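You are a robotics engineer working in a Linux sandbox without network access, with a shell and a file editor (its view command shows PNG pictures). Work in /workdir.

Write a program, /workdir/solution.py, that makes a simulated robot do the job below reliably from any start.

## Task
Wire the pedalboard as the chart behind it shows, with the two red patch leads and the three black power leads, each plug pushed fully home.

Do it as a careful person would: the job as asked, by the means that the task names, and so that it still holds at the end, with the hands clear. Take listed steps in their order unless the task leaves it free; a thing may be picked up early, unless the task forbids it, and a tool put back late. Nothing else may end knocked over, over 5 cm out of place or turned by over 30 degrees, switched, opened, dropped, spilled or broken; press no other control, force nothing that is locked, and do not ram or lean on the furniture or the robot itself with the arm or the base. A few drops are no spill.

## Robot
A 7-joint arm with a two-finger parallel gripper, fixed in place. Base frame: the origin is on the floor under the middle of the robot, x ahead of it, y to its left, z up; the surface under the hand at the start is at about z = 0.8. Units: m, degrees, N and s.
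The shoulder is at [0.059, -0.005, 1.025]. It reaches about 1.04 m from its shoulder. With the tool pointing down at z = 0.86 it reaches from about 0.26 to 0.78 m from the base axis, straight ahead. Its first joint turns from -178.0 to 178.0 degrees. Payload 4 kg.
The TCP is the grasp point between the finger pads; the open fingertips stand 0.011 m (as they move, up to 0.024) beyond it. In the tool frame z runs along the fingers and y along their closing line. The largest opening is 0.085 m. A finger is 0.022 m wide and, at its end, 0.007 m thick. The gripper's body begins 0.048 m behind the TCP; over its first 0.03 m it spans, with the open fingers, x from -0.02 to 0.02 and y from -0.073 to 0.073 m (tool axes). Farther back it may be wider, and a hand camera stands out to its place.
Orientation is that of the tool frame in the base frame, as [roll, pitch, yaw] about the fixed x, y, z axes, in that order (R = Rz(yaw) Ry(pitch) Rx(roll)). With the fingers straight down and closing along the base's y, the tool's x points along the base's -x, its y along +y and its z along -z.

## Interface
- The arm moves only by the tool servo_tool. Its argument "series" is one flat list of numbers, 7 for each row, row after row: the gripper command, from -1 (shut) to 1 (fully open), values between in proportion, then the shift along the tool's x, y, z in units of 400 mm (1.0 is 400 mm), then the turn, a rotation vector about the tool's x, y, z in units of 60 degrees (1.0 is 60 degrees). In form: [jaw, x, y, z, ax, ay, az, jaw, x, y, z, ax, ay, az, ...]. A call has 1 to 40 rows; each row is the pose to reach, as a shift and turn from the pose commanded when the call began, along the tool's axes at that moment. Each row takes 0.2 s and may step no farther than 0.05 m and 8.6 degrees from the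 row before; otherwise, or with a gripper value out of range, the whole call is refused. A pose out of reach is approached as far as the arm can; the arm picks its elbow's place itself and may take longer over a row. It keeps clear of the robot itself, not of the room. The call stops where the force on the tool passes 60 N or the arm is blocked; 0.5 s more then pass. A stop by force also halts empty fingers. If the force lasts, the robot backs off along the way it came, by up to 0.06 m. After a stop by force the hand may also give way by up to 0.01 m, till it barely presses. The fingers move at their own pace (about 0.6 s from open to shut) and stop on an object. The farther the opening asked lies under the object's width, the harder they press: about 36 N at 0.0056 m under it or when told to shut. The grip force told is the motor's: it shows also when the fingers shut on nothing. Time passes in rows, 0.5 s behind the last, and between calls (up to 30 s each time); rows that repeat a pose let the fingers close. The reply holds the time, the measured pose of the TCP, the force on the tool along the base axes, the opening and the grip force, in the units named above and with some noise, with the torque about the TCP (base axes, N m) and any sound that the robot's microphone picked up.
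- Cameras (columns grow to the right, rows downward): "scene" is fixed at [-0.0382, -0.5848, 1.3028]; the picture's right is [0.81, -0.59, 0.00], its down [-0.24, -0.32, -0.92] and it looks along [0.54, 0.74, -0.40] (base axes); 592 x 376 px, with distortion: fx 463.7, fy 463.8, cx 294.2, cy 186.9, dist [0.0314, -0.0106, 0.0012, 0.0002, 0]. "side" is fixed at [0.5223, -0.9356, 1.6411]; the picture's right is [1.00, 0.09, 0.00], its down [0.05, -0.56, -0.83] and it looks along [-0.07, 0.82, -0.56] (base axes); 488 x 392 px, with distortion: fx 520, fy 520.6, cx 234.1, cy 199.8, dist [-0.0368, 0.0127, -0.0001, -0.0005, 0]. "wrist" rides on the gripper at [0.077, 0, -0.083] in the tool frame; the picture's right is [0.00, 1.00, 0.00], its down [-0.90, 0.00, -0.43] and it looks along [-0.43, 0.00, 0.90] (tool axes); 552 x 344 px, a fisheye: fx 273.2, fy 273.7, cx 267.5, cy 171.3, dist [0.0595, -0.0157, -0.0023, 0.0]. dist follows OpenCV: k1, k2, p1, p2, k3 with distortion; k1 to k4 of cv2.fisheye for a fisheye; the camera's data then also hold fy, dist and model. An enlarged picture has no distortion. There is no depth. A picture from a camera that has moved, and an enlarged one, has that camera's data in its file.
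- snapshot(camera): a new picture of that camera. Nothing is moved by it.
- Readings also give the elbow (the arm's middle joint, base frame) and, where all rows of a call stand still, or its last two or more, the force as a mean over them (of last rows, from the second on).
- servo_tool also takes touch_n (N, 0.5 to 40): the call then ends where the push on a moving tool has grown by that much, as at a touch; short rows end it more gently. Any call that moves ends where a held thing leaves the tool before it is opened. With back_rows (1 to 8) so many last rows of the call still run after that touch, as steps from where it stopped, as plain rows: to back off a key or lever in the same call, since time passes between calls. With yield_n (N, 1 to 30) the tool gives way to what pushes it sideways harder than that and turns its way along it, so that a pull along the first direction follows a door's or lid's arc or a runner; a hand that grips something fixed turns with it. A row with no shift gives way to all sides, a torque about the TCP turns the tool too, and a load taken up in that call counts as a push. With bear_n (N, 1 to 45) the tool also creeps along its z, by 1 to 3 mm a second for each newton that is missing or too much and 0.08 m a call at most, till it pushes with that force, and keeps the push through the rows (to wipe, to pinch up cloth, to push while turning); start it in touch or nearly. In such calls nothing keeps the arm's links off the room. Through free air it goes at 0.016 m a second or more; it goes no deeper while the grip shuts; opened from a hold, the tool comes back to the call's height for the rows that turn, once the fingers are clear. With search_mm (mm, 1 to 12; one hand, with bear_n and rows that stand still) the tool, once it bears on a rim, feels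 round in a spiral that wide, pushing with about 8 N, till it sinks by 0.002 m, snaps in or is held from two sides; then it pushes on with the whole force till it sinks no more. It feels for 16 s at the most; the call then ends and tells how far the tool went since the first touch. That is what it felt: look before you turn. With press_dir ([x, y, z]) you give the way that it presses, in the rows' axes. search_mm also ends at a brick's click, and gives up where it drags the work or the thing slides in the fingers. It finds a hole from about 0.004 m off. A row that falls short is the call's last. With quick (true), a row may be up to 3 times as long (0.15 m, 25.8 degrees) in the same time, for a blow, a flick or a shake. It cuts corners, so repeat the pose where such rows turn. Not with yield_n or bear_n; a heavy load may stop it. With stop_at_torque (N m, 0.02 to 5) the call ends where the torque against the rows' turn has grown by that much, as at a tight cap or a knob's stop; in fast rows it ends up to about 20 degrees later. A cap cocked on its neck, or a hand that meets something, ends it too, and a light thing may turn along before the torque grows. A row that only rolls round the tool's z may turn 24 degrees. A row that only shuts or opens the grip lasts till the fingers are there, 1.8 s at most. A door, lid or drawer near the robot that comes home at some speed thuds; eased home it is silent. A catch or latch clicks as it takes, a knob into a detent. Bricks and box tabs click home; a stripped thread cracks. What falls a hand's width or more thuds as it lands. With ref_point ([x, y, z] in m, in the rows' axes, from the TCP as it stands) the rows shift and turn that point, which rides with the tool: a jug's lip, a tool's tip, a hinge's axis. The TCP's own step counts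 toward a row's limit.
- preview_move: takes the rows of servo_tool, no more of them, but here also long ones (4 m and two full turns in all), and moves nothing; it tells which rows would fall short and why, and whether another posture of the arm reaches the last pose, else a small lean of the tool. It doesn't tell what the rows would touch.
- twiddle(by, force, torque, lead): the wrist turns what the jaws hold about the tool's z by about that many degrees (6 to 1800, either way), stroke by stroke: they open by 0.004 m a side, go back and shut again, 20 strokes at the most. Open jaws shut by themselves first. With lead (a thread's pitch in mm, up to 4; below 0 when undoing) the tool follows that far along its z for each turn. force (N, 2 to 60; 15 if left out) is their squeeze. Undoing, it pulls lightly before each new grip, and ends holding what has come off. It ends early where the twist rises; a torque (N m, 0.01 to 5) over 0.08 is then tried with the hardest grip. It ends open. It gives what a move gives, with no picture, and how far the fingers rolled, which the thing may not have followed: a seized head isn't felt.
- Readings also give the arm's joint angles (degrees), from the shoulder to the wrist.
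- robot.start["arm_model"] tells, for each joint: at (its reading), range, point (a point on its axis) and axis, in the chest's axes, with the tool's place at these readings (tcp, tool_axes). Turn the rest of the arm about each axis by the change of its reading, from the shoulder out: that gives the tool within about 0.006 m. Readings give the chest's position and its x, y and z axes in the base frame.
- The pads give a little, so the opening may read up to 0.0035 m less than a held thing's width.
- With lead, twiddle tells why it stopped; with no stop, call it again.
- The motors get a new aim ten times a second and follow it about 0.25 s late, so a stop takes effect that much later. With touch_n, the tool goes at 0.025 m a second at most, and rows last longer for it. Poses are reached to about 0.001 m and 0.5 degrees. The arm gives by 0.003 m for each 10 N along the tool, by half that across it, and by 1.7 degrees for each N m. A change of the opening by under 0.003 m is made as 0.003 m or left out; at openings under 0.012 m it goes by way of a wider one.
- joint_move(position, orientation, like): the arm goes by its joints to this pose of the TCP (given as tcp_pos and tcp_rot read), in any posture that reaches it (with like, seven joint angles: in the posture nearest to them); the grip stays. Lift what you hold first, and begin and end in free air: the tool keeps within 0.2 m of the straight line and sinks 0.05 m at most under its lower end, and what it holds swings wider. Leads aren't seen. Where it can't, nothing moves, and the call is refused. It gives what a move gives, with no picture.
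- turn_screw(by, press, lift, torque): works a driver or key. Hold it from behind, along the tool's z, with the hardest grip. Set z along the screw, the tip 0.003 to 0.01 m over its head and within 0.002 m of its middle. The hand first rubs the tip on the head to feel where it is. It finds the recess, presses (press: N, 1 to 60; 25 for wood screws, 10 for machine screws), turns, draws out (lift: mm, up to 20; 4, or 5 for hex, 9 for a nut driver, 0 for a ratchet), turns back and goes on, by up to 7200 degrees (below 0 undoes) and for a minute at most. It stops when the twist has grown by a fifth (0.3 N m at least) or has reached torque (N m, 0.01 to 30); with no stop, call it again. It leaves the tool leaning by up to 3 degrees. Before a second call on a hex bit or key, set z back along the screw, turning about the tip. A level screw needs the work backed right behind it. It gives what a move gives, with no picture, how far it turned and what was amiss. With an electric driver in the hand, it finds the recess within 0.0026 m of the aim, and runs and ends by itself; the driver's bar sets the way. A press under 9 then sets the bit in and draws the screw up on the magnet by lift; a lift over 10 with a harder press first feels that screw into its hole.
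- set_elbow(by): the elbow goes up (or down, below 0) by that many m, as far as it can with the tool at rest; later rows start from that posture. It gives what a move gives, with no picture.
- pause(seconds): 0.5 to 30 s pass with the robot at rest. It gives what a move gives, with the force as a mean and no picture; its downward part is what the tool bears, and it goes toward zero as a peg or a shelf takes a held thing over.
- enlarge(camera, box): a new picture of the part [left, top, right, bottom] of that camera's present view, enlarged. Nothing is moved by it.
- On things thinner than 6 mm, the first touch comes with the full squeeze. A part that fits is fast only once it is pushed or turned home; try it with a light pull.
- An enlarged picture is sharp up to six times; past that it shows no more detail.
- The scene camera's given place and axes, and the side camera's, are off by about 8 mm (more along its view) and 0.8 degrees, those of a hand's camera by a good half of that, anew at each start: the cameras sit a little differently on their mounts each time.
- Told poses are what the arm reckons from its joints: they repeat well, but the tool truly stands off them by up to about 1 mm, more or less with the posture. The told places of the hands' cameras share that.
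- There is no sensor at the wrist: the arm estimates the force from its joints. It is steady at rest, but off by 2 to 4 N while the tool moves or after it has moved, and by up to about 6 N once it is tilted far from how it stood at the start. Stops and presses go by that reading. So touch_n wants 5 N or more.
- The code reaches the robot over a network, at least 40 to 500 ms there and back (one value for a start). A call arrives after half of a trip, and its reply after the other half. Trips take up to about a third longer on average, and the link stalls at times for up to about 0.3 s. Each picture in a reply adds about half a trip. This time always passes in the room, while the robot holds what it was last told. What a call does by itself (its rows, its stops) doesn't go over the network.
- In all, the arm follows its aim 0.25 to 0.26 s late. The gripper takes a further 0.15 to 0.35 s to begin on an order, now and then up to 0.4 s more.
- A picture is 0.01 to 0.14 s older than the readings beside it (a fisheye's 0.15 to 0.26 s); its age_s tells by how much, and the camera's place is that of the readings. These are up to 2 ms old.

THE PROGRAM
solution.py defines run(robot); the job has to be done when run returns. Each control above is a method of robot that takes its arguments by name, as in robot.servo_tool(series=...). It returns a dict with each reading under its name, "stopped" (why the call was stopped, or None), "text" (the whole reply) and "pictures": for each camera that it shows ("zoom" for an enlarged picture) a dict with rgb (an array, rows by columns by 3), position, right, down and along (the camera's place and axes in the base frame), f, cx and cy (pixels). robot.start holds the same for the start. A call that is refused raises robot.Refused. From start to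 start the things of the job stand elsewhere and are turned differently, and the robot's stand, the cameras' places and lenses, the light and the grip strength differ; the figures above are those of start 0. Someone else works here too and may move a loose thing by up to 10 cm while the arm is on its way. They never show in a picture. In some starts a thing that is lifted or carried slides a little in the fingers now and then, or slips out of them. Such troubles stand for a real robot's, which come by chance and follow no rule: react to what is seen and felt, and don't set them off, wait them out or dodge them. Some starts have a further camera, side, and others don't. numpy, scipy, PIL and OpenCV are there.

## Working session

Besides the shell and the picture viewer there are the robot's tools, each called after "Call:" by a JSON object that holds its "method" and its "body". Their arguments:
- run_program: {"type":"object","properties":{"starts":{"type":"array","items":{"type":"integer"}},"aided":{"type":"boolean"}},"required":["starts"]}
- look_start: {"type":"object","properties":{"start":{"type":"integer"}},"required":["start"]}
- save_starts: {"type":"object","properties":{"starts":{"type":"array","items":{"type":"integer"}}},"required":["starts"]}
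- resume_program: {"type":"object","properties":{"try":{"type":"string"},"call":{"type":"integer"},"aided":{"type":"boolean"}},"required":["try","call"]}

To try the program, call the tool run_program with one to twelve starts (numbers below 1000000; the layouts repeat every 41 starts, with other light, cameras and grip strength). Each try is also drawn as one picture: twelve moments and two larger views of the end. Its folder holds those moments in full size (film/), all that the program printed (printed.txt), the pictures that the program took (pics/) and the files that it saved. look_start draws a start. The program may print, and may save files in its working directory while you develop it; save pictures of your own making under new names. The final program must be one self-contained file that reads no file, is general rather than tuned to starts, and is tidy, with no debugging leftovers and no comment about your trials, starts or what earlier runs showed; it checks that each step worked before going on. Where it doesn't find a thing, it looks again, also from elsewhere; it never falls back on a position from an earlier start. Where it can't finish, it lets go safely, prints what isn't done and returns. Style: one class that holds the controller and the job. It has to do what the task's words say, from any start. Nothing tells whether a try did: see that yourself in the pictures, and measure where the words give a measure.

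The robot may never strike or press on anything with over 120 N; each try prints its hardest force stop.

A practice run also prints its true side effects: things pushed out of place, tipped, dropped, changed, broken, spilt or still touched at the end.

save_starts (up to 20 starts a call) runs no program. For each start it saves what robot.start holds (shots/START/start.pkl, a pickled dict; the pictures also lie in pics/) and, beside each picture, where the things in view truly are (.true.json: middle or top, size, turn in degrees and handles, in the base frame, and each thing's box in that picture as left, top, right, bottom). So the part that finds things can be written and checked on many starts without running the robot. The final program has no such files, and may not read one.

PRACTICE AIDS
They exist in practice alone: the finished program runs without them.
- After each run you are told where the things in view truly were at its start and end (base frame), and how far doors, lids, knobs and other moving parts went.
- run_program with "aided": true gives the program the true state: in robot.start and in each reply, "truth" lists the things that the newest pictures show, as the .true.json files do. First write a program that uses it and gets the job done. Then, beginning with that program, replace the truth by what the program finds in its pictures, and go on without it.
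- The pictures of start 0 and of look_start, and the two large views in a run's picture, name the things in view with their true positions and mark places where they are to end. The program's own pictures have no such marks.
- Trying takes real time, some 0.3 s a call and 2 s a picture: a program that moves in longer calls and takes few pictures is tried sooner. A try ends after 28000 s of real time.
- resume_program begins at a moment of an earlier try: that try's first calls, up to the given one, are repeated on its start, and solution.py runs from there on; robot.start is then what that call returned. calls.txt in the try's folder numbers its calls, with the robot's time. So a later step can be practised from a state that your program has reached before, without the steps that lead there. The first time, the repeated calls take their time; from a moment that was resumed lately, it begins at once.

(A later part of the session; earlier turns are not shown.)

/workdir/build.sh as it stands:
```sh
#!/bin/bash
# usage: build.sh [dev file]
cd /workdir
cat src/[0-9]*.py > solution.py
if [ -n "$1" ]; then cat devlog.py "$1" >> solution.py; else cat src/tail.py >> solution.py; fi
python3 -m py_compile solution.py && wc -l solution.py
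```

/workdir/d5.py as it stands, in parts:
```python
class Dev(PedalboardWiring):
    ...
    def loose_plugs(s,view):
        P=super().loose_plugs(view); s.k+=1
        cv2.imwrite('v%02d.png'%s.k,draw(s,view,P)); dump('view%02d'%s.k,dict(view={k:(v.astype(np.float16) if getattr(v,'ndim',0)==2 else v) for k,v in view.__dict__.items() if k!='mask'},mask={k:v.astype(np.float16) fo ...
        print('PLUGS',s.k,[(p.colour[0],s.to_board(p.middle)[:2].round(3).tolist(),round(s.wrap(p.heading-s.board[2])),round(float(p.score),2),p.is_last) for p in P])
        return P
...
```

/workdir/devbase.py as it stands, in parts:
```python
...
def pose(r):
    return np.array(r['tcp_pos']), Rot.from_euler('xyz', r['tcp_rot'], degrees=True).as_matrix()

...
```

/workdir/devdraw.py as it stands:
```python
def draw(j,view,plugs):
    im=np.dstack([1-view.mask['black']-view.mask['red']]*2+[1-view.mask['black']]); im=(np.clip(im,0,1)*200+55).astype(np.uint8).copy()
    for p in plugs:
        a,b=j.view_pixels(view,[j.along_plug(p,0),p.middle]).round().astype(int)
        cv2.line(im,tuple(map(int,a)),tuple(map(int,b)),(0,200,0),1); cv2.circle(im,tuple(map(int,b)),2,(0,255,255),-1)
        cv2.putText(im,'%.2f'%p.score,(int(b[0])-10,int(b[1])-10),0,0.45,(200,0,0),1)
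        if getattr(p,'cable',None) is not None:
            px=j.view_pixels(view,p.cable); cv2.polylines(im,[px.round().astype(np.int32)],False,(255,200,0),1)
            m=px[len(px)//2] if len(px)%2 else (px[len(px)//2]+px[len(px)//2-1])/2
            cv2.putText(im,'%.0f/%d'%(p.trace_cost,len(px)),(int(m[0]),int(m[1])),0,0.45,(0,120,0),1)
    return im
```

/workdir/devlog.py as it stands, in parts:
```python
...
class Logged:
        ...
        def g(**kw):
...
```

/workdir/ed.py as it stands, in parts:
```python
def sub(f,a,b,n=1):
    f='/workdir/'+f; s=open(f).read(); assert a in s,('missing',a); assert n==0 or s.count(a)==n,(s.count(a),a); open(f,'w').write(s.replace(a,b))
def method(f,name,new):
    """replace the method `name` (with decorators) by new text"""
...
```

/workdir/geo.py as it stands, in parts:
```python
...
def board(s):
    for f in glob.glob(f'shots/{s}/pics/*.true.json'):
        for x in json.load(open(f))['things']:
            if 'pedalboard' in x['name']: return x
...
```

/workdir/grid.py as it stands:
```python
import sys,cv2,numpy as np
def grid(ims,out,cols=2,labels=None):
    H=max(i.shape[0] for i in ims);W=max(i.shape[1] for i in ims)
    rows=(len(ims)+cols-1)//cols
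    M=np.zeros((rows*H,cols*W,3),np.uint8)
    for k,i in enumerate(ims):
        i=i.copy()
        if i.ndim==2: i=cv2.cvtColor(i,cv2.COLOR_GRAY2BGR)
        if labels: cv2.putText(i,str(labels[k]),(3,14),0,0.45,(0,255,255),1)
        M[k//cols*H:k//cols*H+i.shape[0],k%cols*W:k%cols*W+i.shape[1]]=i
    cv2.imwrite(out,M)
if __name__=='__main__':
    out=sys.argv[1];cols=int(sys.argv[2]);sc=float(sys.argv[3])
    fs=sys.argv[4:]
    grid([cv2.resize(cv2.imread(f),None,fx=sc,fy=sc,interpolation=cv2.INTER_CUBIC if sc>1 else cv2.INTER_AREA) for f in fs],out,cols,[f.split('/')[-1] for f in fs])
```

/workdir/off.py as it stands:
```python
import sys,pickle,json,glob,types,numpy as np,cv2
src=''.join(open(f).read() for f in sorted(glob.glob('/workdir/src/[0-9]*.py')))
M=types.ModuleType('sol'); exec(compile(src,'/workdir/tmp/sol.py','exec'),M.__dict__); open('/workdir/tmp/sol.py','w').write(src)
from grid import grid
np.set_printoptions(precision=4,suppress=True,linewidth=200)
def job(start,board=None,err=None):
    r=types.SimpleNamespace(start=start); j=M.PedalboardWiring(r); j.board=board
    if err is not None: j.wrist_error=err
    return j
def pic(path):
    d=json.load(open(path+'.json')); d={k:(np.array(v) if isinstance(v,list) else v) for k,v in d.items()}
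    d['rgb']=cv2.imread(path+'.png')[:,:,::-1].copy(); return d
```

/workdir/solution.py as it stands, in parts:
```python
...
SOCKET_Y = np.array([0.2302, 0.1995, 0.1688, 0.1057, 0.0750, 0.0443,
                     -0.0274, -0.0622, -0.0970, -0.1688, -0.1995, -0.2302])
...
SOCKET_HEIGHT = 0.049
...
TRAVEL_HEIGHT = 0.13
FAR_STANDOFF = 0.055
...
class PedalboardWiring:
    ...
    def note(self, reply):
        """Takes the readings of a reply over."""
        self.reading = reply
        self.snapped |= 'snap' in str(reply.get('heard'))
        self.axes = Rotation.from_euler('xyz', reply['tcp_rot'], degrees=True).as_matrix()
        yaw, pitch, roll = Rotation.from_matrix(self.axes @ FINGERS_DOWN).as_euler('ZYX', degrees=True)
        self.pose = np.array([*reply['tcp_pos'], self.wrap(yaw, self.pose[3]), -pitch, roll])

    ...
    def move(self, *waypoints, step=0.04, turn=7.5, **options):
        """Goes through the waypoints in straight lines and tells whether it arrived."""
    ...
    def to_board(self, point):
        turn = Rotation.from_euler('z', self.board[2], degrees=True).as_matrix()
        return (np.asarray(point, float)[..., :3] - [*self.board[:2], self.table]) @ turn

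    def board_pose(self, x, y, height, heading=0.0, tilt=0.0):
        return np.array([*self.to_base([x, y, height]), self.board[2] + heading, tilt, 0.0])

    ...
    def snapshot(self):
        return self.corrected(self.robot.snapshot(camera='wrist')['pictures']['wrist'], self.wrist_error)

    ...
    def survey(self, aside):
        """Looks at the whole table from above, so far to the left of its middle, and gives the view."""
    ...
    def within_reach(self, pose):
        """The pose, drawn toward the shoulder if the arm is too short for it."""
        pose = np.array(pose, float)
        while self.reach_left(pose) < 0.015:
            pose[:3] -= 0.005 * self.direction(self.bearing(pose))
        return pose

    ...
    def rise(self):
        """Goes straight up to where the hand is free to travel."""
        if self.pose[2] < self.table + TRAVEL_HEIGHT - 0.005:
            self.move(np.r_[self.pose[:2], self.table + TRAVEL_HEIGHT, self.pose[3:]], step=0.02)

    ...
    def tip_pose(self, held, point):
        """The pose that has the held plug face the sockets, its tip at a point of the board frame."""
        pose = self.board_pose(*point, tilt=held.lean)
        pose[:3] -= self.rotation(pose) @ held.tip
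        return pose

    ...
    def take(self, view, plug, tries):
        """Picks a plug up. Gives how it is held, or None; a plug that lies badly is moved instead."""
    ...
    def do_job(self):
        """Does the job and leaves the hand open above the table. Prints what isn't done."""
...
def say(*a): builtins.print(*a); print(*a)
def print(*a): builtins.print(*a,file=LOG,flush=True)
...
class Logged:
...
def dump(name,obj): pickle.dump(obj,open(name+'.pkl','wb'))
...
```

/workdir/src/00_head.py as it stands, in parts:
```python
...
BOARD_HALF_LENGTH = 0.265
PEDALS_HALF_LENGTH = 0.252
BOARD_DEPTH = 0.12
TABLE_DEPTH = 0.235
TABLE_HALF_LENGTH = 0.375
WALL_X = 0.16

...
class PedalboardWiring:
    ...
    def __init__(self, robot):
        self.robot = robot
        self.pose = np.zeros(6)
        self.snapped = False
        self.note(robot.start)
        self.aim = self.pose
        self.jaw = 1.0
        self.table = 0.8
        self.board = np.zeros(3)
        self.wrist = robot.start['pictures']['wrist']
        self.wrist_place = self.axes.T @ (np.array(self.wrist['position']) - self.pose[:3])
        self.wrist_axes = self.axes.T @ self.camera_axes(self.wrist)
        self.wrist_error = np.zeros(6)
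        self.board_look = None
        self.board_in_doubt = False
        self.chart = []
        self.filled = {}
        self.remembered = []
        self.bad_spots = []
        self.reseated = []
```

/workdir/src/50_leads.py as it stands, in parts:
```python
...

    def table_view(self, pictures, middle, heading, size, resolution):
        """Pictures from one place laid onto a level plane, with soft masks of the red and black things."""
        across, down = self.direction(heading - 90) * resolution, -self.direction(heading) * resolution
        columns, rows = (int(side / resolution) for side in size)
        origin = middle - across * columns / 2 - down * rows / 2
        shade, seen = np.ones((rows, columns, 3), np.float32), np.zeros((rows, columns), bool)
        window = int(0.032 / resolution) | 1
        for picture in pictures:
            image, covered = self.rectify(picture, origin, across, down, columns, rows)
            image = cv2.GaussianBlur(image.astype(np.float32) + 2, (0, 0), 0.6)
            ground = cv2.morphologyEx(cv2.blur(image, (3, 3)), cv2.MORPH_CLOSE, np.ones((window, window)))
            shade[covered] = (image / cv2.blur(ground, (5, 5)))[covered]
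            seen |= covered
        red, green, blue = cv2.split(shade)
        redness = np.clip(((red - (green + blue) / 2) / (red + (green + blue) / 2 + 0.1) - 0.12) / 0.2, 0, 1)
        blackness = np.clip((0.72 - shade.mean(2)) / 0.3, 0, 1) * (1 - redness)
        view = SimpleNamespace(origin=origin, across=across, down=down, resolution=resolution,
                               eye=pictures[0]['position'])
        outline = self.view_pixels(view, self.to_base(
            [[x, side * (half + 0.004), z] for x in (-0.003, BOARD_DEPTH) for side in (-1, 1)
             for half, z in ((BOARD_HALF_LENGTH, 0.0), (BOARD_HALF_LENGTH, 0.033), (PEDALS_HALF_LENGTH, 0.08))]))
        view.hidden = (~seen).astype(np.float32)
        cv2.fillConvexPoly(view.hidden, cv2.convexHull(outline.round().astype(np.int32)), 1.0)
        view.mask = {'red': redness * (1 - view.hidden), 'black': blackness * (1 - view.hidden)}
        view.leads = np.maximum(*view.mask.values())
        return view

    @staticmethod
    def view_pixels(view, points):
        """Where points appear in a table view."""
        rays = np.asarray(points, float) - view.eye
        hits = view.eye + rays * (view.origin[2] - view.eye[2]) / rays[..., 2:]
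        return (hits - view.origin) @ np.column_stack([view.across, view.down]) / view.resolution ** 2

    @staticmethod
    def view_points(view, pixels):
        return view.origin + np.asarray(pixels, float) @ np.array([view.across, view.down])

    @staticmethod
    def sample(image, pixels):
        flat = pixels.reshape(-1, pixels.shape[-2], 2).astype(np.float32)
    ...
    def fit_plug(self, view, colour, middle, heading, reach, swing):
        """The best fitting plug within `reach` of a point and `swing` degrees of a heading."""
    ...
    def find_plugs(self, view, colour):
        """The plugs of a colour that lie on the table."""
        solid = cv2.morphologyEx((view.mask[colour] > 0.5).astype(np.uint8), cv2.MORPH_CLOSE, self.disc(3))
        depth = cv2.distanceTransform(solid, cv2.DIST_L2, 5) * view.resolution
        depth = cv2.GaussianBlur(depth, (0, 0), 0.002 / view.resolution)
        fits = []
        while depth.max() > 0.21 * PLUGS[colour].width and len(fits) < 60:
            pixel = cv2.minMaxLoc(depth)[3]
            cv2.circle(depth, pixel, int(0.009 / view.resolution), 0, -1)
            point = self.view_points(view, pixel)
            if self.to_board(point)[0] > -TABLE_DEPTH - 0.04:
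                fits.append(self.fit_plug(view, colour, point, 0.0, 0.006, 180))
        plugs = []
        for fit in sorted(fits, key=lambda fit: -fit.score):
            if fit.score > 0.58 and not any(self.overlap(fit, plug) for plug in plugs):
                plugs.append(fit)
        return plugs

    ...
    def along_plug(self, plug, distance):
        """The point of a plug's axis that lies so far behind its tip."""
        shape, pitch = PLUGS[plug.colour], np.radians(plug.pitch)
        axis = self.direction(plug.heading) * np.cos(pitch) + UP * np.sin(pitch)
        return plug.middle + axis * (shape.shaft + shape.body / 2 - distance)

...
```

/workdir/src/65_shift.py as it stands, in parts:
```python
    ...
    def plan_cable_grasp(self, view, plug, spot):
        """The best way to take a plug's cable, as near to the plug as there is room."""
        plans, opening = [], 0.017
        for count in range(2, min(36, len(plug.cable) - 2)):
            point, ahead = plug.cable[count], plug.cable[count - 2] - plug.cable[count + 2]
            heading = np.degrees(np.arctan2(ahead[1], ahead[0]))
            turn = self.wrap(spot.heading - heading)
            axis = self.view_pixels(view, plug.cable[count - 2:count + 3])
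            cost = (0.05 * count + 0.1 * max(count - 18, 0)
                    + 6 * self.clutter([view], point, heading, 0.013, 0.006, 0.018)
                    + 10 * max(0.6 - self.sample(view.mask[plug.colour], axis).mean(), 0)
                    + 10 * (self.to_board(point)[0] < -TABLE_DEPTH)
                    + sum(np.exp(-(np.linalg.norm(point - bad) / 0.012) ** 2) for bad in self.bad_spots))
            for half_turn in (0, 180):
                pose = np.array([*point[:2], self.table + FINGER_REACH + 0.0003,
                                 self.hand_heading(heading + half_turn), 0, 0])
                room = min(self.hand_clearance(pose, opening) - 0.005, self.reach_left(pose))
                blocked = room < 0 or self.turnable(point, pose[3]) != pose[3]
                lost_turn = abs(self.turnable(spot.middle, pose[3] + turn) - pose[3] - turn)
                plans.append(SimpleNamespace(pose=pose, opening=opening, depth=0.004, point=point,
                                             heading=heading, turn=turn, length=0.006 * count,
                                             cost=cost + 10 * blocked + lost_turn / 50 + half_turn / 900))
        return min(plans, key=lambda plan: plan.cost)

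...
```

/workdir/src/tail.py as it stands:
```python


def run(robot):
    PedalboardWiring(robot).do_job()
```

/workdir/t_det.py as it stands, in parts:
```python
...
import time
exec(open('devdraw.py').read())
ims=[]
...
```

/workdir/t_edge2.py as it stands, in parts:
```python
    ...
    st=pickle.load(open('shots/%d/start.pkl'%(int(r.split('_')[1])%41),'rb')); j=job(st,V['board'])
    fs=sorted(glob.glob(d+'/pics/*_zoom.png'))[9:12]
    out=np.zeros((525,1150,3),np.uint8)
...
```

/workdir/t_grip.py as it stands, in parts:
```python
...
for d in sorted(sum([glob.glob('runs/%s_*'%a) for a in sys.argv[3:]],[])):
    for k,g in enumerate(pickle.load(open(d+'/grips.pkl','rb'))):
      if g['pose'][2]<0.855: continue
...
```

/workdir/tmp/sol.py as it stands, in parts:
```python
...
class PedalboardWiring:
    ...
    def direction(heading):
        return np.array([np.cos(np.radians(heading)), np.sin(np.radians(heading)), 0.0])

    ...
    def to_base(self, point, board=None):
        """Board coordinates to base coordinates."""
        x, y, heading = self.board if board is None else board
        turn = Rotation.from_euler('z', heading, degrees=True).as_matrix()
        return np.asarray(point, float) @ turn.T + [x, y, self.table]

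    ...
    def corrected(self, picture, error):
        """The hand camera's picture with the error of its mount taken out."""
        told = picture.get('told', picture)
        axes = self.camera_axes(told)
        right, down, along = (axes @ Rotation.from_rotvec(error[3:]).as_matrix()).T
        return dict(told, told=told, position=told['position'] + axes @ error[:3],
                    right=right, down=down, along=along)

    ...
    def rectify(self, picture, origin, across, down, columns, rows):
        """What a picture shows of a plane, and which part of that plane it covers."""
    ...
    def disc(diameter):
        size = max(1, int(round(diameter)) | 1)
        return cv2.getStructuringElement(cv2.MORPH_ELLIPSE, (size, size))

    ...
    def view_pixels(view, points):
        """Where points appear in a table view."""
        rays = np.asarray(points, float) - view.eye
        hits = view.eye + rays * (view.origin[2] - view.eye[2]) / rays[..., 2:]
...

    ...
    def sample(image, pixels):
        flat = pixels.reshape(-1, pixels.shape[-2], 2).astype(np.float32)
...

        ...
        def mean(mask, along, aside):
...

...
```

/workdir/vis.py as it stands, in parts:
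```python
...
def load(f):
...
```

View /workdir/tmp/g.png

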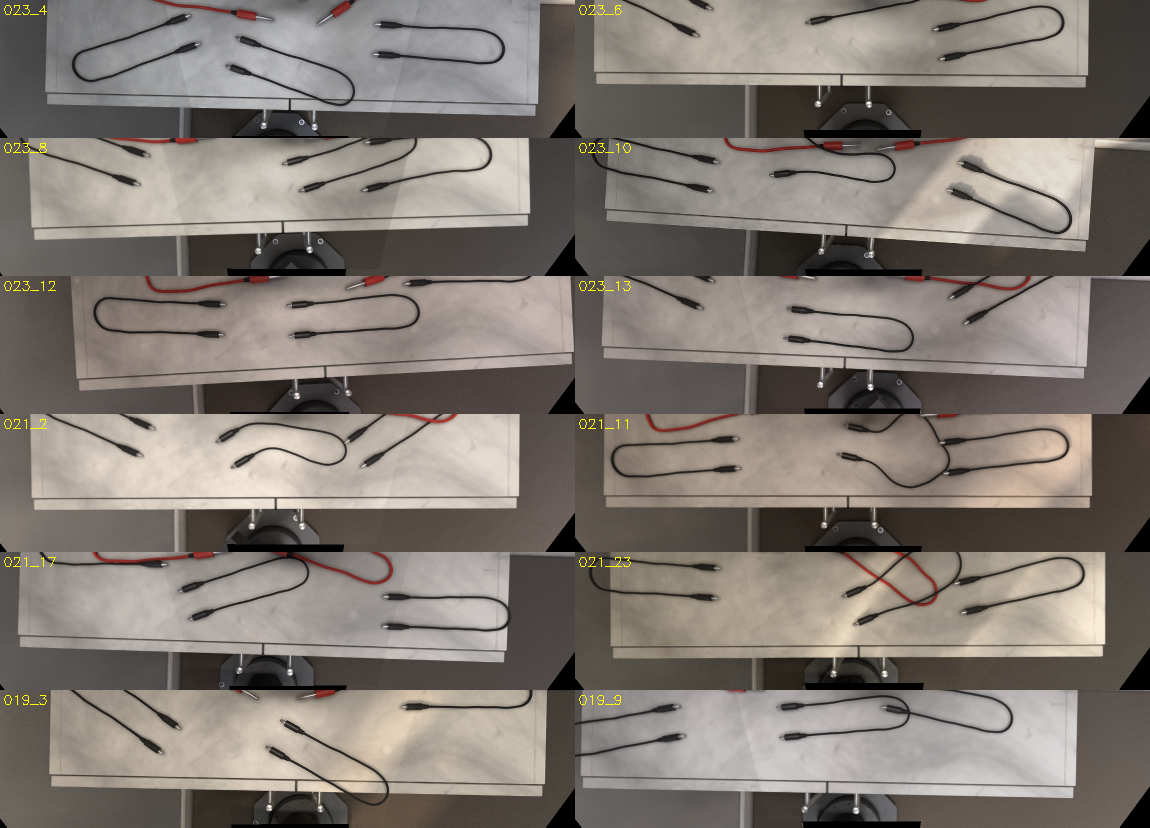

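```bash
cd /workdir && cat devlog.py | head -60; grep -n "resume\|STATE" d*.py | head; grep -n "STEP 8\|PLUGS 8" -B6 runs/023_start10/log.txt | cut -c1-140 | head -20; cat ed.py
```

```text
import pickle, time, builtins
LOG=open('log.txt','w')
def say(*a): builtins.print(*a); print(*a)
def print(*a): builtins.print(*a,file=LOG,flush=True)
np.set_printoptions(precision=4, suppress=True, linewidth=220)
SKIP=('time','tcp_pos','tcp_rot','force','moment','opening','gripper_force','joint angles','elbow','stopped','text','truth','pictures','chest position','chest axes','arm_model',"joints allow a turn about the tool's z of")
class Logged:
    def __init__(s, robot):
        s.r=robot; s.start=robot.start; s.Refused=robot.Refused; s.n=0; s.npic=0; s.job=None; s.truth=robot.start.get('truth')
    def __getattr__(s, name):
        f=getattr(s.r,name)
        def g(**kw):
            try: r=f(**kw)
            except s.Refused as e:
                print('  REFUSED',name,e); raise
            s.n+=1
            if r.get('truth'): s.truth=r['truth']
            if r.get('pictures'):
                s.npic+=1; print(f'  #{s.n} {name} {kw}',s.job.to_board(r['tcp_pos']) if 'tcp_pos' in r and s.job.board is not None else list(r),r.get('tcp_rot'))
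            else:
                j=s.job; p=np.array(r['tcp_pos'])
                b=j.to_board(p) if j is not None and j.board is not None else p
                o={k:v for k,v in kw.items() if k not in('series','position','orientation','like')}
                print(f"  #{s.n} t{r['time']} {name[:5]}{len(kw.get('series',[]))//7} {o or ''} b={b} rot={r['tcp_rot']} F={r['force']} op={r['opening']} q={np.round(r['joint angles']).astype(int)}",r['stopped'] or '',{k:v for k,v in r.items() if k not in SKIP} or '')
            return r
        return g
def dump(name,obj): pickle.dump(obj,open(name+'.pkl','wb'))
def true_board(log):
    t=log.truth; t=t['things'] if isinstance(t,dict) else t
    for x in t or []:
        if x['name']=='pedalboard': return x
def truth_plugs(log,j):
    t=log.truth or []; t=t['things'] if isinstance(t,dict) else t
    return [(x['name'][:5],np.array(x['centre']),x['tilt']) for x in t if 'plug' in x['name']]
def nearest_truth(log,j,c):
    T=truth_plugs(log,j)
    return min(T,key=lambda t:np.linalg.norm(t[1]-c)) if T else ('none',np.zeros(3),0)
def plug_err(log,j,p):
    c=j.along_plug(p,0.035 if p.colour=='red' else 0.022); t=nearest_truth(log,j,c); e=c-t[1]
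    return (np.array([e@j.direction(p.heading),e@j.direction(p.heading+90),e[2]])*1000).round(1),t[2]
def setup(robot):
    log=Logged(robot); j=PedalboardWiring(log); log.job=j
    j.board=j.board_by_colour(robot.start['pictures']['scene'])
    j.turn_wrist_over()
    j.take_working_posture(j.overview_pose())
    j.board=j.board_by_colour(j.snapshot())
    ok=j.calibrate(); print('CAL',ok,list(j.board),list(j.wrist_error))
    return log,j
def draw(j,view,plugs):
    im=np.dstack([1-view.mask['black']-view.mask['red']]*2+[1-view.mask['black']]); im=(np.clip(im,0,1)*200+55).astype(np.uint8).copy()
    for p in plugs:
        a,b=j.view_pixels(view,[j.along_plug(p,0),p.middle]).round().astype(int)
        cv2.line(im,tuple(map(int,a)),tuple(map(int,b)),(0,200,0),1); cv2.circle(im,tuple(map(int,b)),2,(0,255,255),-1)
        cv2.putText(im,'%.2f'%p.score,(int(b[0])-10,int(b[1])-10),0,0.45,(200,0,0),1)
        if getattr(p,'cable',None) is not None:
            px=j.view_pixels(view,p.cable); cv2.polylines(im,[px.round().astype(np.int32)],False,(255,200,0),1)
            m=px[len(px)//2] if len(px)%2 else (px[len(px)//2]+px[len(px)//2-1])/2
    return im
def inhand(log,j,colour):
296-  #235 snapshot {'camera': 'wrist'} ['stopped', 'text', 'taken', 'truth', 'pictures'] None
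297-COL [-3.2  1.4 -4. ]
298-  #236 t475.4 servo7  b=[-0.1195 -0.0999  0.3098] rot=[-179.9, 4.0, -131.6] F=[-0.3, 1.1, 0.3] op=0.0852 q=[  -2   36  -68   64 -146  -9
299-  #237 enlarge {'camera': 'wrist', 'box': [28, 48, 238, 68]} ['stopped', 'text', '1.79 times; it has an f, cx and cy of its own', 'truth
300-  #238 enlarge {'camera': 'wrist', 'box': [403, 60, 552, 80]} ['stopped', 'text', '1.75 times; it has an f, cx and cy of its own', 'trut
301-  #239 enlarge {'camera': 'wrist', 'box': [222, 41, 457, 61]} ['stopped', 'text', '1.92 times; it has an f, cx and cy of its own', 'trut
302:PLUGS 8 [('b', [-0.135, 0.251], -101, 0.9, False), ('b', [-0.181, 0.261], -101, 0.9, False), ('b', [-0.091, 0.11], 85, 0.81, False), ('b
303:STEP 8 black [-0.135  0.251] -101 -> 1 None
def sub(f,a,b,n=1):
    f='/workdir/'+f; s=open(f).read(); assert a in s,('missing',a); assert n==0 or s.count(a)==n,(s.count(a),a); open(f,'w').write(s.replace(a,b))
def method(f,name,new):
    """replace the method `name` (with decorators) by new text"""
    import re
    f='/workdir/'+f; s=open(f).read()
    m=re.search(r'(    @staticmethod\n)?    def '+name+r'\(.*?(?=\n    (def |@|# ---)|\Z)',s,re.S); assert m,name
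    new=new.strip('\n')+'\n' if new.strip() else ''
    rest=s[m.end():]
    if not rest: rest='\n'
    if not new: rest=rest[1:]
    open(f,'w').write(s[:m.start()]+new+rest)
```

```bash
cd /workdir && cat > mkres.py <<'E'
# mkres.py 023_10 8 [extra.py] : builds solution.py that resumes at survey k of that run
import sys,pickle,base64,re,os,zlib,numpy as np
r,k=sys.argv[1],int(sys.argv[2]); d='runs/'+r.replace('_','_start')
V=pickle.load(open(d+'/view%02d.pkl'%k,'rb'))
if os.path.exists(d+'/state.pkl'): S=pickle.load(open(d+'/state.pkl','rb'))
else:
    st=pickle.load(open('shots/%s/start.pkl'%r.split('_')[1],'rb')); G=pickle.load(open(d+'/grips.pkl','rb'))[0]
    for p in st['pictures'].values(): p['rgb']=np.zeros_like(p['rgb'])
    st.pop('truth',None); S=dict(start=st,err=G['wrist'][2])
S.update(board=V['board'],filled=V['filled'],chart=V['chart'])
n=0
for l in open(d+'/log.txt'):
    m=re.match(r'\s+#(\d+) t',l)
    if m: n=int(m[1])
    if l.startswith('PLUGS %d '%k): break
open('tmp/res.py','w').write(open('d5.py').read()+'''
import base64,zlib
def resumed(robot):
    S=pickle.loads(zlib.decompress(base64.b64decode(%r)))
    log=Logged(robot); now=robot.start; log.start=S['start']; j=Dev(log); log.job=j; j.grips=[]; j.seats=[]
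    j.board,j.filled,j.chart,j.wrist_error=S['board'],S['filled'],S['chart'],S['err']
    j.pose[3]=j.board[2]; j.note(now); j.aim=j.pose; j.prepare=lambda:None; j.save_state()
    return log,j
def run(robot):
    log,j=resumed(robot); j.do_job(); print('DONE',len(j.filled),log.n)
'''%base64.b64encode(zlib.compress(pickle.dumps(S))).decode()+(open(sys.argv[3]).read() if len(sys.argv)>3 else ''))
os.system('./build.sh tmp/res.py'); print('call',n)
E
python3 - <<'E'
from ed import *
sub('d5.py',"    k=0\n","""    k=0
    def save_state(s):
        st={k:v for k,v in s.robot.start.items() if k!='truth'}; st['pictures']={n:dict(p,rgb=np.zeros_like(p['rgb'])) for n,p in st['pictures'].items()}
        dump('state',dict(start=st,err=s.wrist_error))
    def prepare(s):
        super().prepare(); s.save_state()
""")
E
cat > x1.py <<'E'
def run(robot):
    log,j=resumed(robot)
    view=j.survey(0); P=j.loose_plugs(view); plug=max([p for p in P if j.to_board(p.middle)[1]>0.2],key=lambda p:j.to_board(p.middle)[0])
    held=j.take(view,plug,0); j.rise()
    def where(tag,pic=False):
        log.snapshot(camera='side' if 'side' in log.start['pictures'] else 'scene')
        t=log.truth['things'] if isinstance(log.truth,dict) else log.truth
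        i=min((i for i,x in enumerate(t) if x['name']=='black power lead'),default=None)
        say(tag,[j.to_board(x['centre']).round(2).tolist() for x in t[i+1:i+3]],'bend',np.min(j.to_board(np.array(t[i]['corners']))[:,0]).round(2))
    for n,(idx,lx,ly,hz,lz) in enumerate([(1,-0.1,0.05,0.34,0.27),(1,-0.06,0.05,0.34,0.27),(1,-0.06,0.0,0.34,0.27),(1,-0.03,0.05,0.34,0.22),(1,-0.1,0.35,0.34,0.27),(4,-0.1,0.27,0.34,0.27),(1,-0.06,0.05,0.25,0.2)]):
        goal=j.tip_pose(held,[-FAR_STANDOFF,SOCKET_Y[idx],0]); goal[2]=j.table+TRAVEL_HEIGHT
        for w in [np.r_[j.pose[:2],j.table+0.27,j.pose[3],0,0],j.board_pose(lx,ly,hz)]: j.move(j.within_reach(w),step=0.01,touch_n=9)
        where('high')
        for w in [j.within_reach(j.board_pose(lx,ly,lz)),goal,j.tip_pose(held,[-0.004,SOCKET_Y[idx],SOCKET_HEIGHT])]: j.move(w,step=0.01,touch_n=9)
        where('%d %s'%(n,(idx,lx,ly,hz,lz))); j.move(j.tip_pose(held,[-0.03,SOCKET_Y[idx],SOCKET_HEIGHT]))
E
python3 mkres.py 023_10 8 x1.py; sed -n 232,240p runs/023_start10/calls.txt | cut -c1-80
```

```text
1607 solution.py
call 236
232 468.9 s servo_tool
233 472.3 s servo_tool
234 473.2 s joint_move
235 473.2 s snapshot
236 475.4 s servo_tool
237 475.4 s enlarge
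238 475.6 s enlarge
239 475.7 s enlarge
240 482.9 s servo_tool
```

Call:
{"method": "resume_program", "body": {"try": "023_start10", "call": 236, "aided": true}}

```text
start 10: the program ran to its end; ended at 742 s after 72 calls; force stops 0; side effects: power lead b is still touched; picture: runs/024_start10/film.png
truly, at the start (base frame, m): red patch lead middle [0.32, 0.444, 0.803]; patch plug middle [0.394, 0.351, 0.807], turned 53.0 degrees; patch plug middle [0.425, 0.387, 0.807], turned -141.0 degrees; red patch lead middle [0.576, 0.244, 0.803]; patch plug middle [0.465, 0.287, 0.807], turned -140.0 degrees; patch plug middle [0.491, 0.327, 0.807], turned -149.0 degrees; black power lead middle [0.134, 0.551, 0.802]; power plug middle [0.179, 0.448, 0.805], turned 109.0 degrees; power plug middle [0.218, 0.477, 0.805], turned -152.0 degrees; black power lead middle [0.384, 0.323, 0.805]; power plug middle [0.295, 0.378, 0.805], turned -128.0 degrees; power plug middle [0.344, 0.434, 0.805], turned 32.0 degrees; black power lead middle [0.56, 0.077, 0.802]; power plug middle [0.489, 0.163, 0.805], turned -164.0 degrees; power plug middle [0.531, 0.185, 0.805], turned 40.0 degrees
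truly, at the end (base frame, m): red patch lead middle [0.314, 0.415, 0.828]; patch plug middle [0.415, 0.478, 0.849], turned -43.0 degrees; patch plug middle [0.368, 0.52, 0.849], turned -66.0 degrees; red patch lead middle [0.475, 0.29, 0.829]; patch plug middle [0.461, 0.437, 0.849], turned -39.0 degrees; patch plug middle [0.62, 0.295, 0.849], turned 103.0 degrees; black power lead middle [0.217, 0.381, 0.774]; power plug middle [0.19, 0.339, 0.607], turned -42.0 degrees; power plug middle [0.313, 0.503, 0.85], turned -41.0 degrees; black power lead middle [0.389, 0.308, 0.804]; power plug middle [0.298, 0.371, 0.806], turned -138.0 degrees; power plug middle [0.351, 0.418, 0.806], turned 44.0 degrees; black power lead middle [0.555, 0.031, 0.801]; power plug middle [0.502, 0.142, 0.806], turned 19.0 degrees; power plug middle [0.572, 0.133, 0.806], turned 15.0 degrees; pedalboard middle [0.538, 0.456, 0.845], turned -42.0 degrees
high [[-0.2, 0.2, 0.01], [-0.1, 0.05, 0.32]] bend -0.2
0 (1, -0.1, 0.05, 0.34, 0.27) [[-0.2, 0.24, 0.01], [-0.03, 0.2, 0.05]] bend -0.19
high [[-0.17, 0.2, 0.01], [-0.05, 0.05, 0.32]] bend -0.17
1 (1, -0.06, 0.05, 0.34, 0.27) [[-0.18, 0.19, 0.01], [-0.03, 0.2, 0.05]] bend -0.18
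high [[-0.23, 0.11, 0.01], [-0.05, -0.0, 0.32]] bend -0.22
2 (1, -0.06, 0.0, 0.34, 0.27) [[-0.25, 0.11, 0.0], [-0.03, 0.2, 0.05]] bend -0.23
high [[-0.23, 0.11, 0.01], [-0.02, 0.05, 0.32]] bend -0.21
3 (1, -0.03, 0.05, 0.34, 0.22) [[-0.24, 0.11, 0.01], [-0.03, 0.2, 0.05]] bend -0.22
high [[-0.25, 0.31, -0.02], [-0.1, 0.34, 0.32]] bend -0.25
4 (1, -0.1, 0.35, 0.34, 0.27) [[-0.26, 0.26, -0.16], [-0.03, 0.2, 0.05]] bend -0.26
high [[-0.26, 0.24, -0.02], [-0.09, 0.27, 0.32]] bend -0.25
5 (4, -0.1, 0.27, 0.34, 0.27) [[-0.28, 0.14, -0.15], [-0.03, 0.07, 0.05]] bend -0.28
high [[-0.28, 0.09, -0.07], [-0.06, 0.05, 0.23]] bend -0.27
6 (1, -0.06, 0.05, 0.25, 0.2) [[-0.26, 0.15, -0.17], [-0.03, 0.2, 0.05]] bend -0.26
```

```bash
cd /workdir && cat > t_seam.py <<'E'
from off import *
import os
for d in sorted(glob.glob('runs/0[12]*')):
    if not os.path.exists(d+'/view01.pkl') or int(d[5:8])<19 or d[5:8] in('022','024'): continue
    V=pickle.load(open(d+'/view01.pkl','rb')); v=types.SimpleNamespace(**V['view']); m=V['mask']['black'].astype(np.float32)
    st=pickle.load(open('shots/%d/start.pkl'%(int(d.split('start')[1])%41),'rb')); j=job(st,V['board'])
    y=np.linspace(-0.35,0.35,141); D,S=(g.ravel() for g in np.meshgrid(np.arange(0.18,0.32,0.0005),np.arange(-0.16,0.16,0.002)))
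    pts=j.to_base(np.stack([-D[:,None]+S[:,None]*y,y+0*D[:,None],0*y+0*D[:,None]],-1))
    sc=j.sample(m,j.view_pixels(v,pts)).mean(1); b=sc.argmax()
    off=np.arange(-0.003,0.0031,0.001)
    prof=[np.median(j.sample(m,j.view_pixels(v,j.to_base(np.stack([-D[b]+S[b]*y+o,y,0*y],-1)))[None])) for o in off]
    print(d[5:],'%.3f %.3f %.2f'%(D[b],S[b],sc[b]),np.round(prof,1), 'next %.2f'%sc[np.abs(D-D[b])>0.012].max())
V=pickle.load(open('runs/023_start10/view07.pkl','rb')); m=V['mask']['black'].astype(np.float32)
print((m[285:330:2,850]*10).round().astype(int)); print((m[285:330:2,835]*10).round().astype(int))
E
python3 t_seam.py
```

```text
019_start16 0.241 0.052 0.74 [0.  0.  0.3 0.7 0.4 0.  0. ] next 0.26
019_start17 0.243 0.034 0.76 [0.  0.  0.2 0.8 0.3 0.  0. ] next 0.30
019_start2 0.236 0.000 0.73 [0.  0.  0.2 0.7 0.3 0.  0. ] next 0.12
019_start23 0.253 0.004 0.64 [0.  0.  0.3 0.6 0.1 0.  0. ] next 0.23
019_start3 0.241 0.022 0.88 [0.  0.  0.3 0.9 0.5 0.  0. ] next 0.18
019_start9 0.248 0.028 0.63 [0.  0.  0.2 0.6 0.2 0.  0. ] next 0.11
021_start11 0.229 0.006 0.59 [0.  0.  0.2 0.6 0.2 0.  0. ] next 0.29
021_start17 0.242 0.034 0.75 [0.  0.  0.2 0.7 0.4 0.  0. ] next 0.30
021_start2 0.235 0.002 0.73 [0.  0.  0.2 0.7 0.2 0.  0. ] next 0.12
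021_start23 0.253 0.002 0.63 [0.  0.  0.2 0.6 0.2 0.  0. ] next 0.23
023_start10 0.240 0.068 0.78 [0.  0.  0.2 0.8 0.5 0.  0. ] next 0.29
023_start12 0.239 -0.058 0.74 [0.  0.  0.2 0.8 0.4 0.  0. ] next 0.35
023_start13 0.230 0.054 0.66 [0.  0.  0.2 0.6 0.4 0.  0. ] next 0.29
023_start4 0.251 0.028 0.78 [0.  0.  0.2 0.8 0.4 0.  0. ] next 0.21
023_start6 0.221 0.004 0.83 [0.  0.  0.6 0.8 0.3 0.  0. ] next 0.18
023_start8 0.235 -0.030 0.76 [0.  0.  0.2 0.8 0.5 0.  0. ] next 0.20
[ 0  0  0  0  0  1  2 10 10 10 10 10 10 10 10  0  0  0  0  0  0  0  0]
[ 0  0  1  2 10 10 10 10 10 10 10 10  0  0  0  0  0  0  0  0  0  0  0]
```

```bash
cd /workdir && cat > t_shade.py <<'E'
from off import *
for r in '023_4 023_6 023_8 023_10 023_12 023_13 021_2 021_11 021_17 021_23 019_3 019_9 019_16'.split():
    d='runs/'+r.replace('_','_start'); V=pickle.load(open(d+'/view01.pkl','rb')); v=V['view']
    st=pickle.load(open('shots/%d/start.pkl'%(int(r.split('_')[1])%41),'rb')); j=job(st,V['board'])
    sh=np.ones((525,1150),np.float32)
    for f in sorted(glob.glob(d+'/pics/*_zoom.png'))[9:12]:
        im,c=j.rectify(pic(f[:-4]),v['origin'],v['across'],v['down'],1150,525)
        im=cv2.GaussianBlur(im.astype(np.float32)+2,(0,0),0.6); g=cv2.morphologyEx(cv2.blur(im,(3,3)),cv2.MORPH_CLOSE,np.ones((41,41)))
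        sh[c]=(im/cv2.blur(g,(5,5))).mean(2)[c]
    m=V['mask']['black'].astype(np.float32); m[400:]=0
    ridge=(sh<=cv2.erode(sh,np.ones((3,1))))&(m>0.9)
    fat=cv2.erode((m>0.3).astype(np.uint8),np.ones((7,7)))>0
    print(r,'cable ridge',np.percentile(sh[ridge],[10,50,90]).round(2),'fat',np.histogram(sh[fat],np.arange(0.1,0.71,0.05))[0])
E
python3 t_shade.py
```

```text
023_4 cable ridge [0.18 0.82 0.99] fat [  0  57 112  44  31  21  22  23  29  26  44  51]
023_6 cable ridge [0.19 0.21 0.96] fat [  0  37 530 265 121  34  27  20  32  33  32  52]
023_8 cable ridge [0.21 0.23 0.64] fat [  0   7 391 283 122  57  42  25  30  26  30  38]
023_10 cable ridge [0.17 0.21 0.89] fat [ 11 267 538 235 122  66  47 165 167 145  57  41]
023_12 cable ridge [0.2  0.95 0.99] fat [  0  13  54  18  34 333 119  44  68  51  64 105]
023_13 cable ridge [0.18 0.22 0.94] fat [  3 137 271 286 131  40  25  30  24  26  32  41]
021_2 cable ridge [0.21 0.25 0.56] fat [  0  37 413 273 118  77  53  48  25  17  13  14]
021_11 cable ridge [0.19 0.22 0.26] fat [  0 133 419 261 127  65  69  48  46  31  37  36]
021_17 cable ridge [0.19 0.25 0.62] fat [  5  83 325 129 101  99  96  59  31  39  66  82]
021_23 cable ridge [0.19 0.23 0.3 ] fat [  0  13 467 430 119 109  27  11  10  15  24  11]
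019_3 cable ridge [0.17 0.2  0.27] fat [  2 197 487 183  59  50  62  58  34  17  31  21]
019_9 cable ridge [0.21 0.24 0.29] fat [  0  27 396 369 172 153 131  90  61  33  18  15]
019_16 cable ridge [0.21 0.25 0.97] fat [  0   7 305 339 110  90  67  49  40  45  48  46]
```

```bash
cd /workdir && python3 - <<'E'
from ed import *
f='src/50_leads.py'
method(f,'table_view','''
    def table_view(self, pictures, middle, heading, size, resolution):
        """Pictures from one place laid onto a level plane, with soft masks of the red and black things."""
        across, down = self.direction(heading - 90) * resolution, -self.direction(heading) * resolution
        columns, rows = (int(side / resolution) for side in size)
        origin = middle - across * columns / 2 - down * rows / 2
        shade, seen = np.ones((rows, columns, 3), np.float32), np.zeros((rows, columns), bool)
        window = int(0.032 / resolution) | 1
        for picture in pictures:
            image, covered = self.rectify(picture, origin, across, down, columns, rows)
            image = cv2.GaussianBlur(image.astype(np.float32) + 2, (0, 0), 0.6)
            ground = cv2.morphologyEx(cv2.blur(image, (3, 3)), cv2.MORPH_CLOSE, np.ones((window, window)))
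            shade[covered] = (image / cv2.blur(ground, (5, 5)))[covered]
            seen |= covered
        view = SimpleNamespace(origin=origin, across=across, down=down, resolution=resolution,
                               eye=pictures[0]['position'], shade=shade.mean(2))
        if self.seam is None:
            self.seam = self.find_seam(view)
        red, green, blue = cv2.split(shade)
        redness = np.clip(((red - (green + blue) / 2) / (red + (green + blue) / 2 + 0.1) - 0.12) / 0.2, 0, 1)
        blackness = np.clip((0.62 - view.shade) / 0.24, 0, 1) * (1 - redness)
        inside = self.inside_seam(self.view_points(view, np.mgrid[:columns, :rows].T))
        blackness = np.where(np.abs(inside) < 0.006,
                             cv2.morphologyEx(blackness, cv2.MORPH_OPEN, self.disc(0.0024 / resolution)), blackness)
        outline = self.view_pixels(view, self.to_base(
            [[x, side * (half + 0.004), z] for x in (-0.003, BOARD_DEPTH) for side in (-1, 1)
             for half, z in ((BOARD_HALF_LENGTH, 0.0), (BOARD_HALF_LENGTH, 0.033), (PEDALS_HALF_LENGTH, 0.08))]))
        view.hidden = (~seen | (inside < -TABLE_LIP)).astype(np.float32)
        cv2.fillConvexPoly(view.hidden, cv2.convexHull(outline.round().astype(np.int32)), 1.0)
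        view.mask = {'red': redness * (1 - view.hidden), 'black': blackness * (1 - view.hidden)}
        view.leads = np.maximum(view.mask['red'], 2 * view.mask['black'] - 1)
        return view

    def find_seam(self, view):
        """The dark line along the table's front edge, as a point on it and the way inward."""
        depths, slopes = (grid.reshape(-1, 1) for grid in np.meshgrid(np.arange(0.18, 0.32, 0.0005),
                                                                      np.arange(-0.2, 0.2, 0.002)))
        y = np.linspace(-0.35, 0.35, 71) + 0 * depths
        lines = self.to_base(np.stack([slopes * y - depths, y, 0 * y], -1))
        darkness = np.clip(0.85 - self.sample(view.shade, self.view_pixels(view, lines)), 0, 0.2).mean(1)
        best = darkness.argmax()
        depth, slope = (depths[best, 0], slopes[best, 0]) if darkness[best] > 0.13 else (TABLE_DEPTH, 0.0)
        return self.to_base([-depth, 0, 0]), self.direction(self.board[2] - np.degrees(np.arctan(slope)))

    def inside_seam(self, points):
        return (points - self.seam[0]) @ self.seam[1]
''')
sub(f,"""            point = self.view_points(view, pixel)
            if self.to_board(point)[0] > -TABLE_DEPTH - 0.04:
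                fits.append(self.fit_plug(view, colour, point, 0.0, 0.006, 180))
""","""            fits.append(self.fit_plug(view, colour, self.view_points(view, pixel), 0.0, 0.006, 180))
""")
sub('src/00_head.py',"TABLE_HALF_LENGTH = 0.375\n","TABLE_LIP = 0.017\nTABLE_HALF_LENGTH = 0.375\n")
sub('src/00_head.py',"        self.board_look = None\n","        self.seam = None\n        self.board_look = None\n")
sub('src/65_shift.py',"+ 10 * (self.to_board(point)[0] < -TABLE_DEPTH)","+ 10 * (self.inside_seam(point) < 0.004)")
E
grep -n "TABLE_DEPTH\|TABLE_HALF_LENGTH\|gap_to_board\|WALL_X\|combinations\|permutations" src/*.py | cut -c1-150
cat >> off.py <<'E'
import re,os
def survey_of(r,k,j=None):
    d='/workdir/runs/'+r.replace('_','_start'); V=pickle.load(open(d+'/view%02d.pkl'%k,'rb'))
    if j is None:
        if os.path.exists(d+'/state.pkl'): S=pickle.load(open(d+'/state.pkl','rb')); st,err=S['start'],S['err']
        else: st=pickle.load(open('/workdir/shots/%s/start.pkl'%r.split('_')[1],'rb')); err=pickle.load(open(d+'/grips.pkl','rb'))[0]['wrist'][2]
        j=job(st,V['board'],err)
    j.board,j.filled,j.chart=V['board'],V['filled'],V['chart']; ns=[]
    for l in open(d+'/log.txt'):
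        m=re.match(r'\s+#(\d+) enlarge',l)
        if m: ns.append(int(m[1]))
        if l.startswith('PLUGS %d '%k): break
    fs=sorted(glob.glob(d+'/pics/*_zoom.png'))[len(ns)-3:len(ns)]
    pics=[j.corrected(pic(f[:-4]),j.wrist_error) for f in fs]
    return j,j.table_view(pics,j.to_base([-0.11,0,0.006]),j.board[2],(0.92,0.42),0.0008),V
E
cat > t_sv.py <<'E'
from off import *
import time
for r in sys.argv[1:]:
    j=None; out=[]
    for k in range(1,len(glob.glob('runs/'+r.replace('_','_start')+'/view*.pkl'))+1):
        j,view,V=survey_of(r,k,j); P=j.loose_plugs(view); T=[t[1] for t in V['truth'] if t[1][2]<0.835]
        bad=[(j.to_board(p.middle)[:2].round(2).tolist(),round(float(p.score),2)) for p in P if not T or min(np.linalg.norm((j.along_plug(p,0.035 if p.colour=='red' else 0.022)-t)[:2]) for t in T)>0.012]
        out.append('%d:%d/%d %.2f%s'%(k,len(P),10-len(j.filled),min([p.score for p in P] or [1]),bad or ''))
    print(r,'%.3f'%j.to_board(j.seam[0])[0],' '.join(o for o in out if '[' in o or o.split(':')[1].split('/')[0]!=o.split('/')[1].split()[0] or float(o.split()[1][:4])<0.7).replace('0.','.'))
E
python3 t_sv.py 023_10 023_8 023_4 023_6 023_12 023_13 021_2 021_11 021_17 021_23
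```

```text
src/00_head.py:8:from itertools import combinations, permutations, product
src/00_head.py:29:TABLE_DEPTH = 0.235
src/00_head.py:31:TABLE_HALF_LENGTH = 0.375
src/00_head.py:32:WALL_X = 0.16
src/40_chart.py:7:                                      self.to_base([WALL_X, 0.55, 0.55]),
src/40_chart.py:46:        for first, second in combinations(corners, 2):
src/50_leads.py:43:        depth, slope = (depths[best, 0], slopes[best, 0]) if darkness[best] > 0.13 else (TABLE_DEPTH, 0.0)
src/50_leads.py:135:    def gap_to_board(self, points):
023_10 -0.242 9:5/5 .00[([-.33, .1], .0)] 10:5/5 .00[([-.33, .1], .0)] 11:5/5 .00[([-.31, .14], .0)] 12:1/5 .00[([-.33, .36], .0)] 13:5/5 .00[([-.33, .12], .0)] 14:5/5 .00[([-.32, .13], .0)] 15:5/5 .00[([-.33, .13], .0)] 16:1/5 .00[([-.34, .36], .0)] 17:5/5 .00[([-.31, -.15], .0)] 18:5/5 .00[([-.22, -.46], .0)]
023_8 -0.235 6:4/6 .86 7:3/5 .87 8:2/4 .86 9:1/3 .00[([.01, .23], .0)] 10:1/3 .00[([.01, .22], .0)] 11:1/3 .00[([.01, .24], .0)] 12:1/3 .00[([-.34, .23], .0)] 13:1/3 .00[([-.01, .22], .0)] 14:1/3 .00[([-.01, .24], .0)] 15:1/3 .00[([-.02, .23], .0)] 16:1/3 .00[([-.34, -.09], .0)] 17:1/3 .61[([-.24, .01], .61)] 18:1/3 .00[([-.01, .23], .0)]
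023_4 -0.251 
023_6 -0.241 
023_12 -0.238 
023_13 -0.229 2:9/9 .63[([-.16, -.19], .63)]
021_2 -0.235 11:8/8 .63 13:6/8 .00[([.11, -.39], .0)] 14:7/7 .74[([-.12, -.11], .74)] 16:6/6 .00[([.1, -.03], .0)]
021_11 -0.237 1:10/10 .68 2:7/9 .73 4:8/8 .00[([-.16, -.35], .0)]
021_17 -0.242 3:7/9 .86 4:7/9 .90 11:3/3 .00[([-.08, .12], .0)]
021_23 -0.253 2:9/9 .68
```

```bash
cd /workdir && python3 - <<'E'
from ed import *
f='src/50_leads.py'
sub(f,"""        darkness = np.clip(0.85 - self.sample(view.shade, self.view_pixels(view, lines)), 0, 0.2).mean(1)
""","""        ridges = cv2.morphologyEx(view.shade, cv2.MORPH_BLACKHAT, np.ones((5, 1)))
        darkness = np.minimum(self.sample(ridges, self.view_pixels(view, lines)), 0.2).mean(1)
""")
sub(f,"darkness[best] > 0.13","darkness[best] > 0.1")
method(f,'gap_to_board','')
sub('src/00_head.py',"TABLE_HALF_LENGTH = 0.375\n","")
sub('src/00_head.py',"combinations, permutations, product","combinations, product")
E
cat > t_sv2.py <<'E'
from off import *
exec(open('devdraw.py').read().replace("cv2.putText(im,'%.0f/%d'","0 and cv2.putText(im,'%.0f/%d'"))
ims=[];L=[]
for a in sys.argv[3:]:
    r,ks=a.split(':'); ks=list(map(int,ks.split(','))); j=None
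    for k in range(max(1,min(ks)-1),max(ks)+1):
        j,view,V=survey_of(r,k,j); P=j.loose_plugs(view)
        if k in ks:
            im=draw(j,view,P); im[view.hidden>0]=im[view.hidden>0]*0.85
            for t in V['truth']: cv2.circle(im,tuple(map(int,j.view_pixels(view,t[1]))),12,(255,0,255),1)
            ims.append(cv2.resize(im[70:480,50:1100],None,fx=float(sys.argv[1]),fy=float(sys.argv[1]),interpolation=cv2.INTER_AREA)); L.append(r+':%d %.3f'%(k,j.to_board(j.seam[0])[0]))
grid(ims,'tmp/g.png',int(sys.argv[2]),L)
E
python3 t_sv2.py 0.55 2 023_8:9 023_10:12 021_2:13,16 021_11:2,4 021_17:3,11 023_6:1 023_13:2
```

```text
(no output)
```

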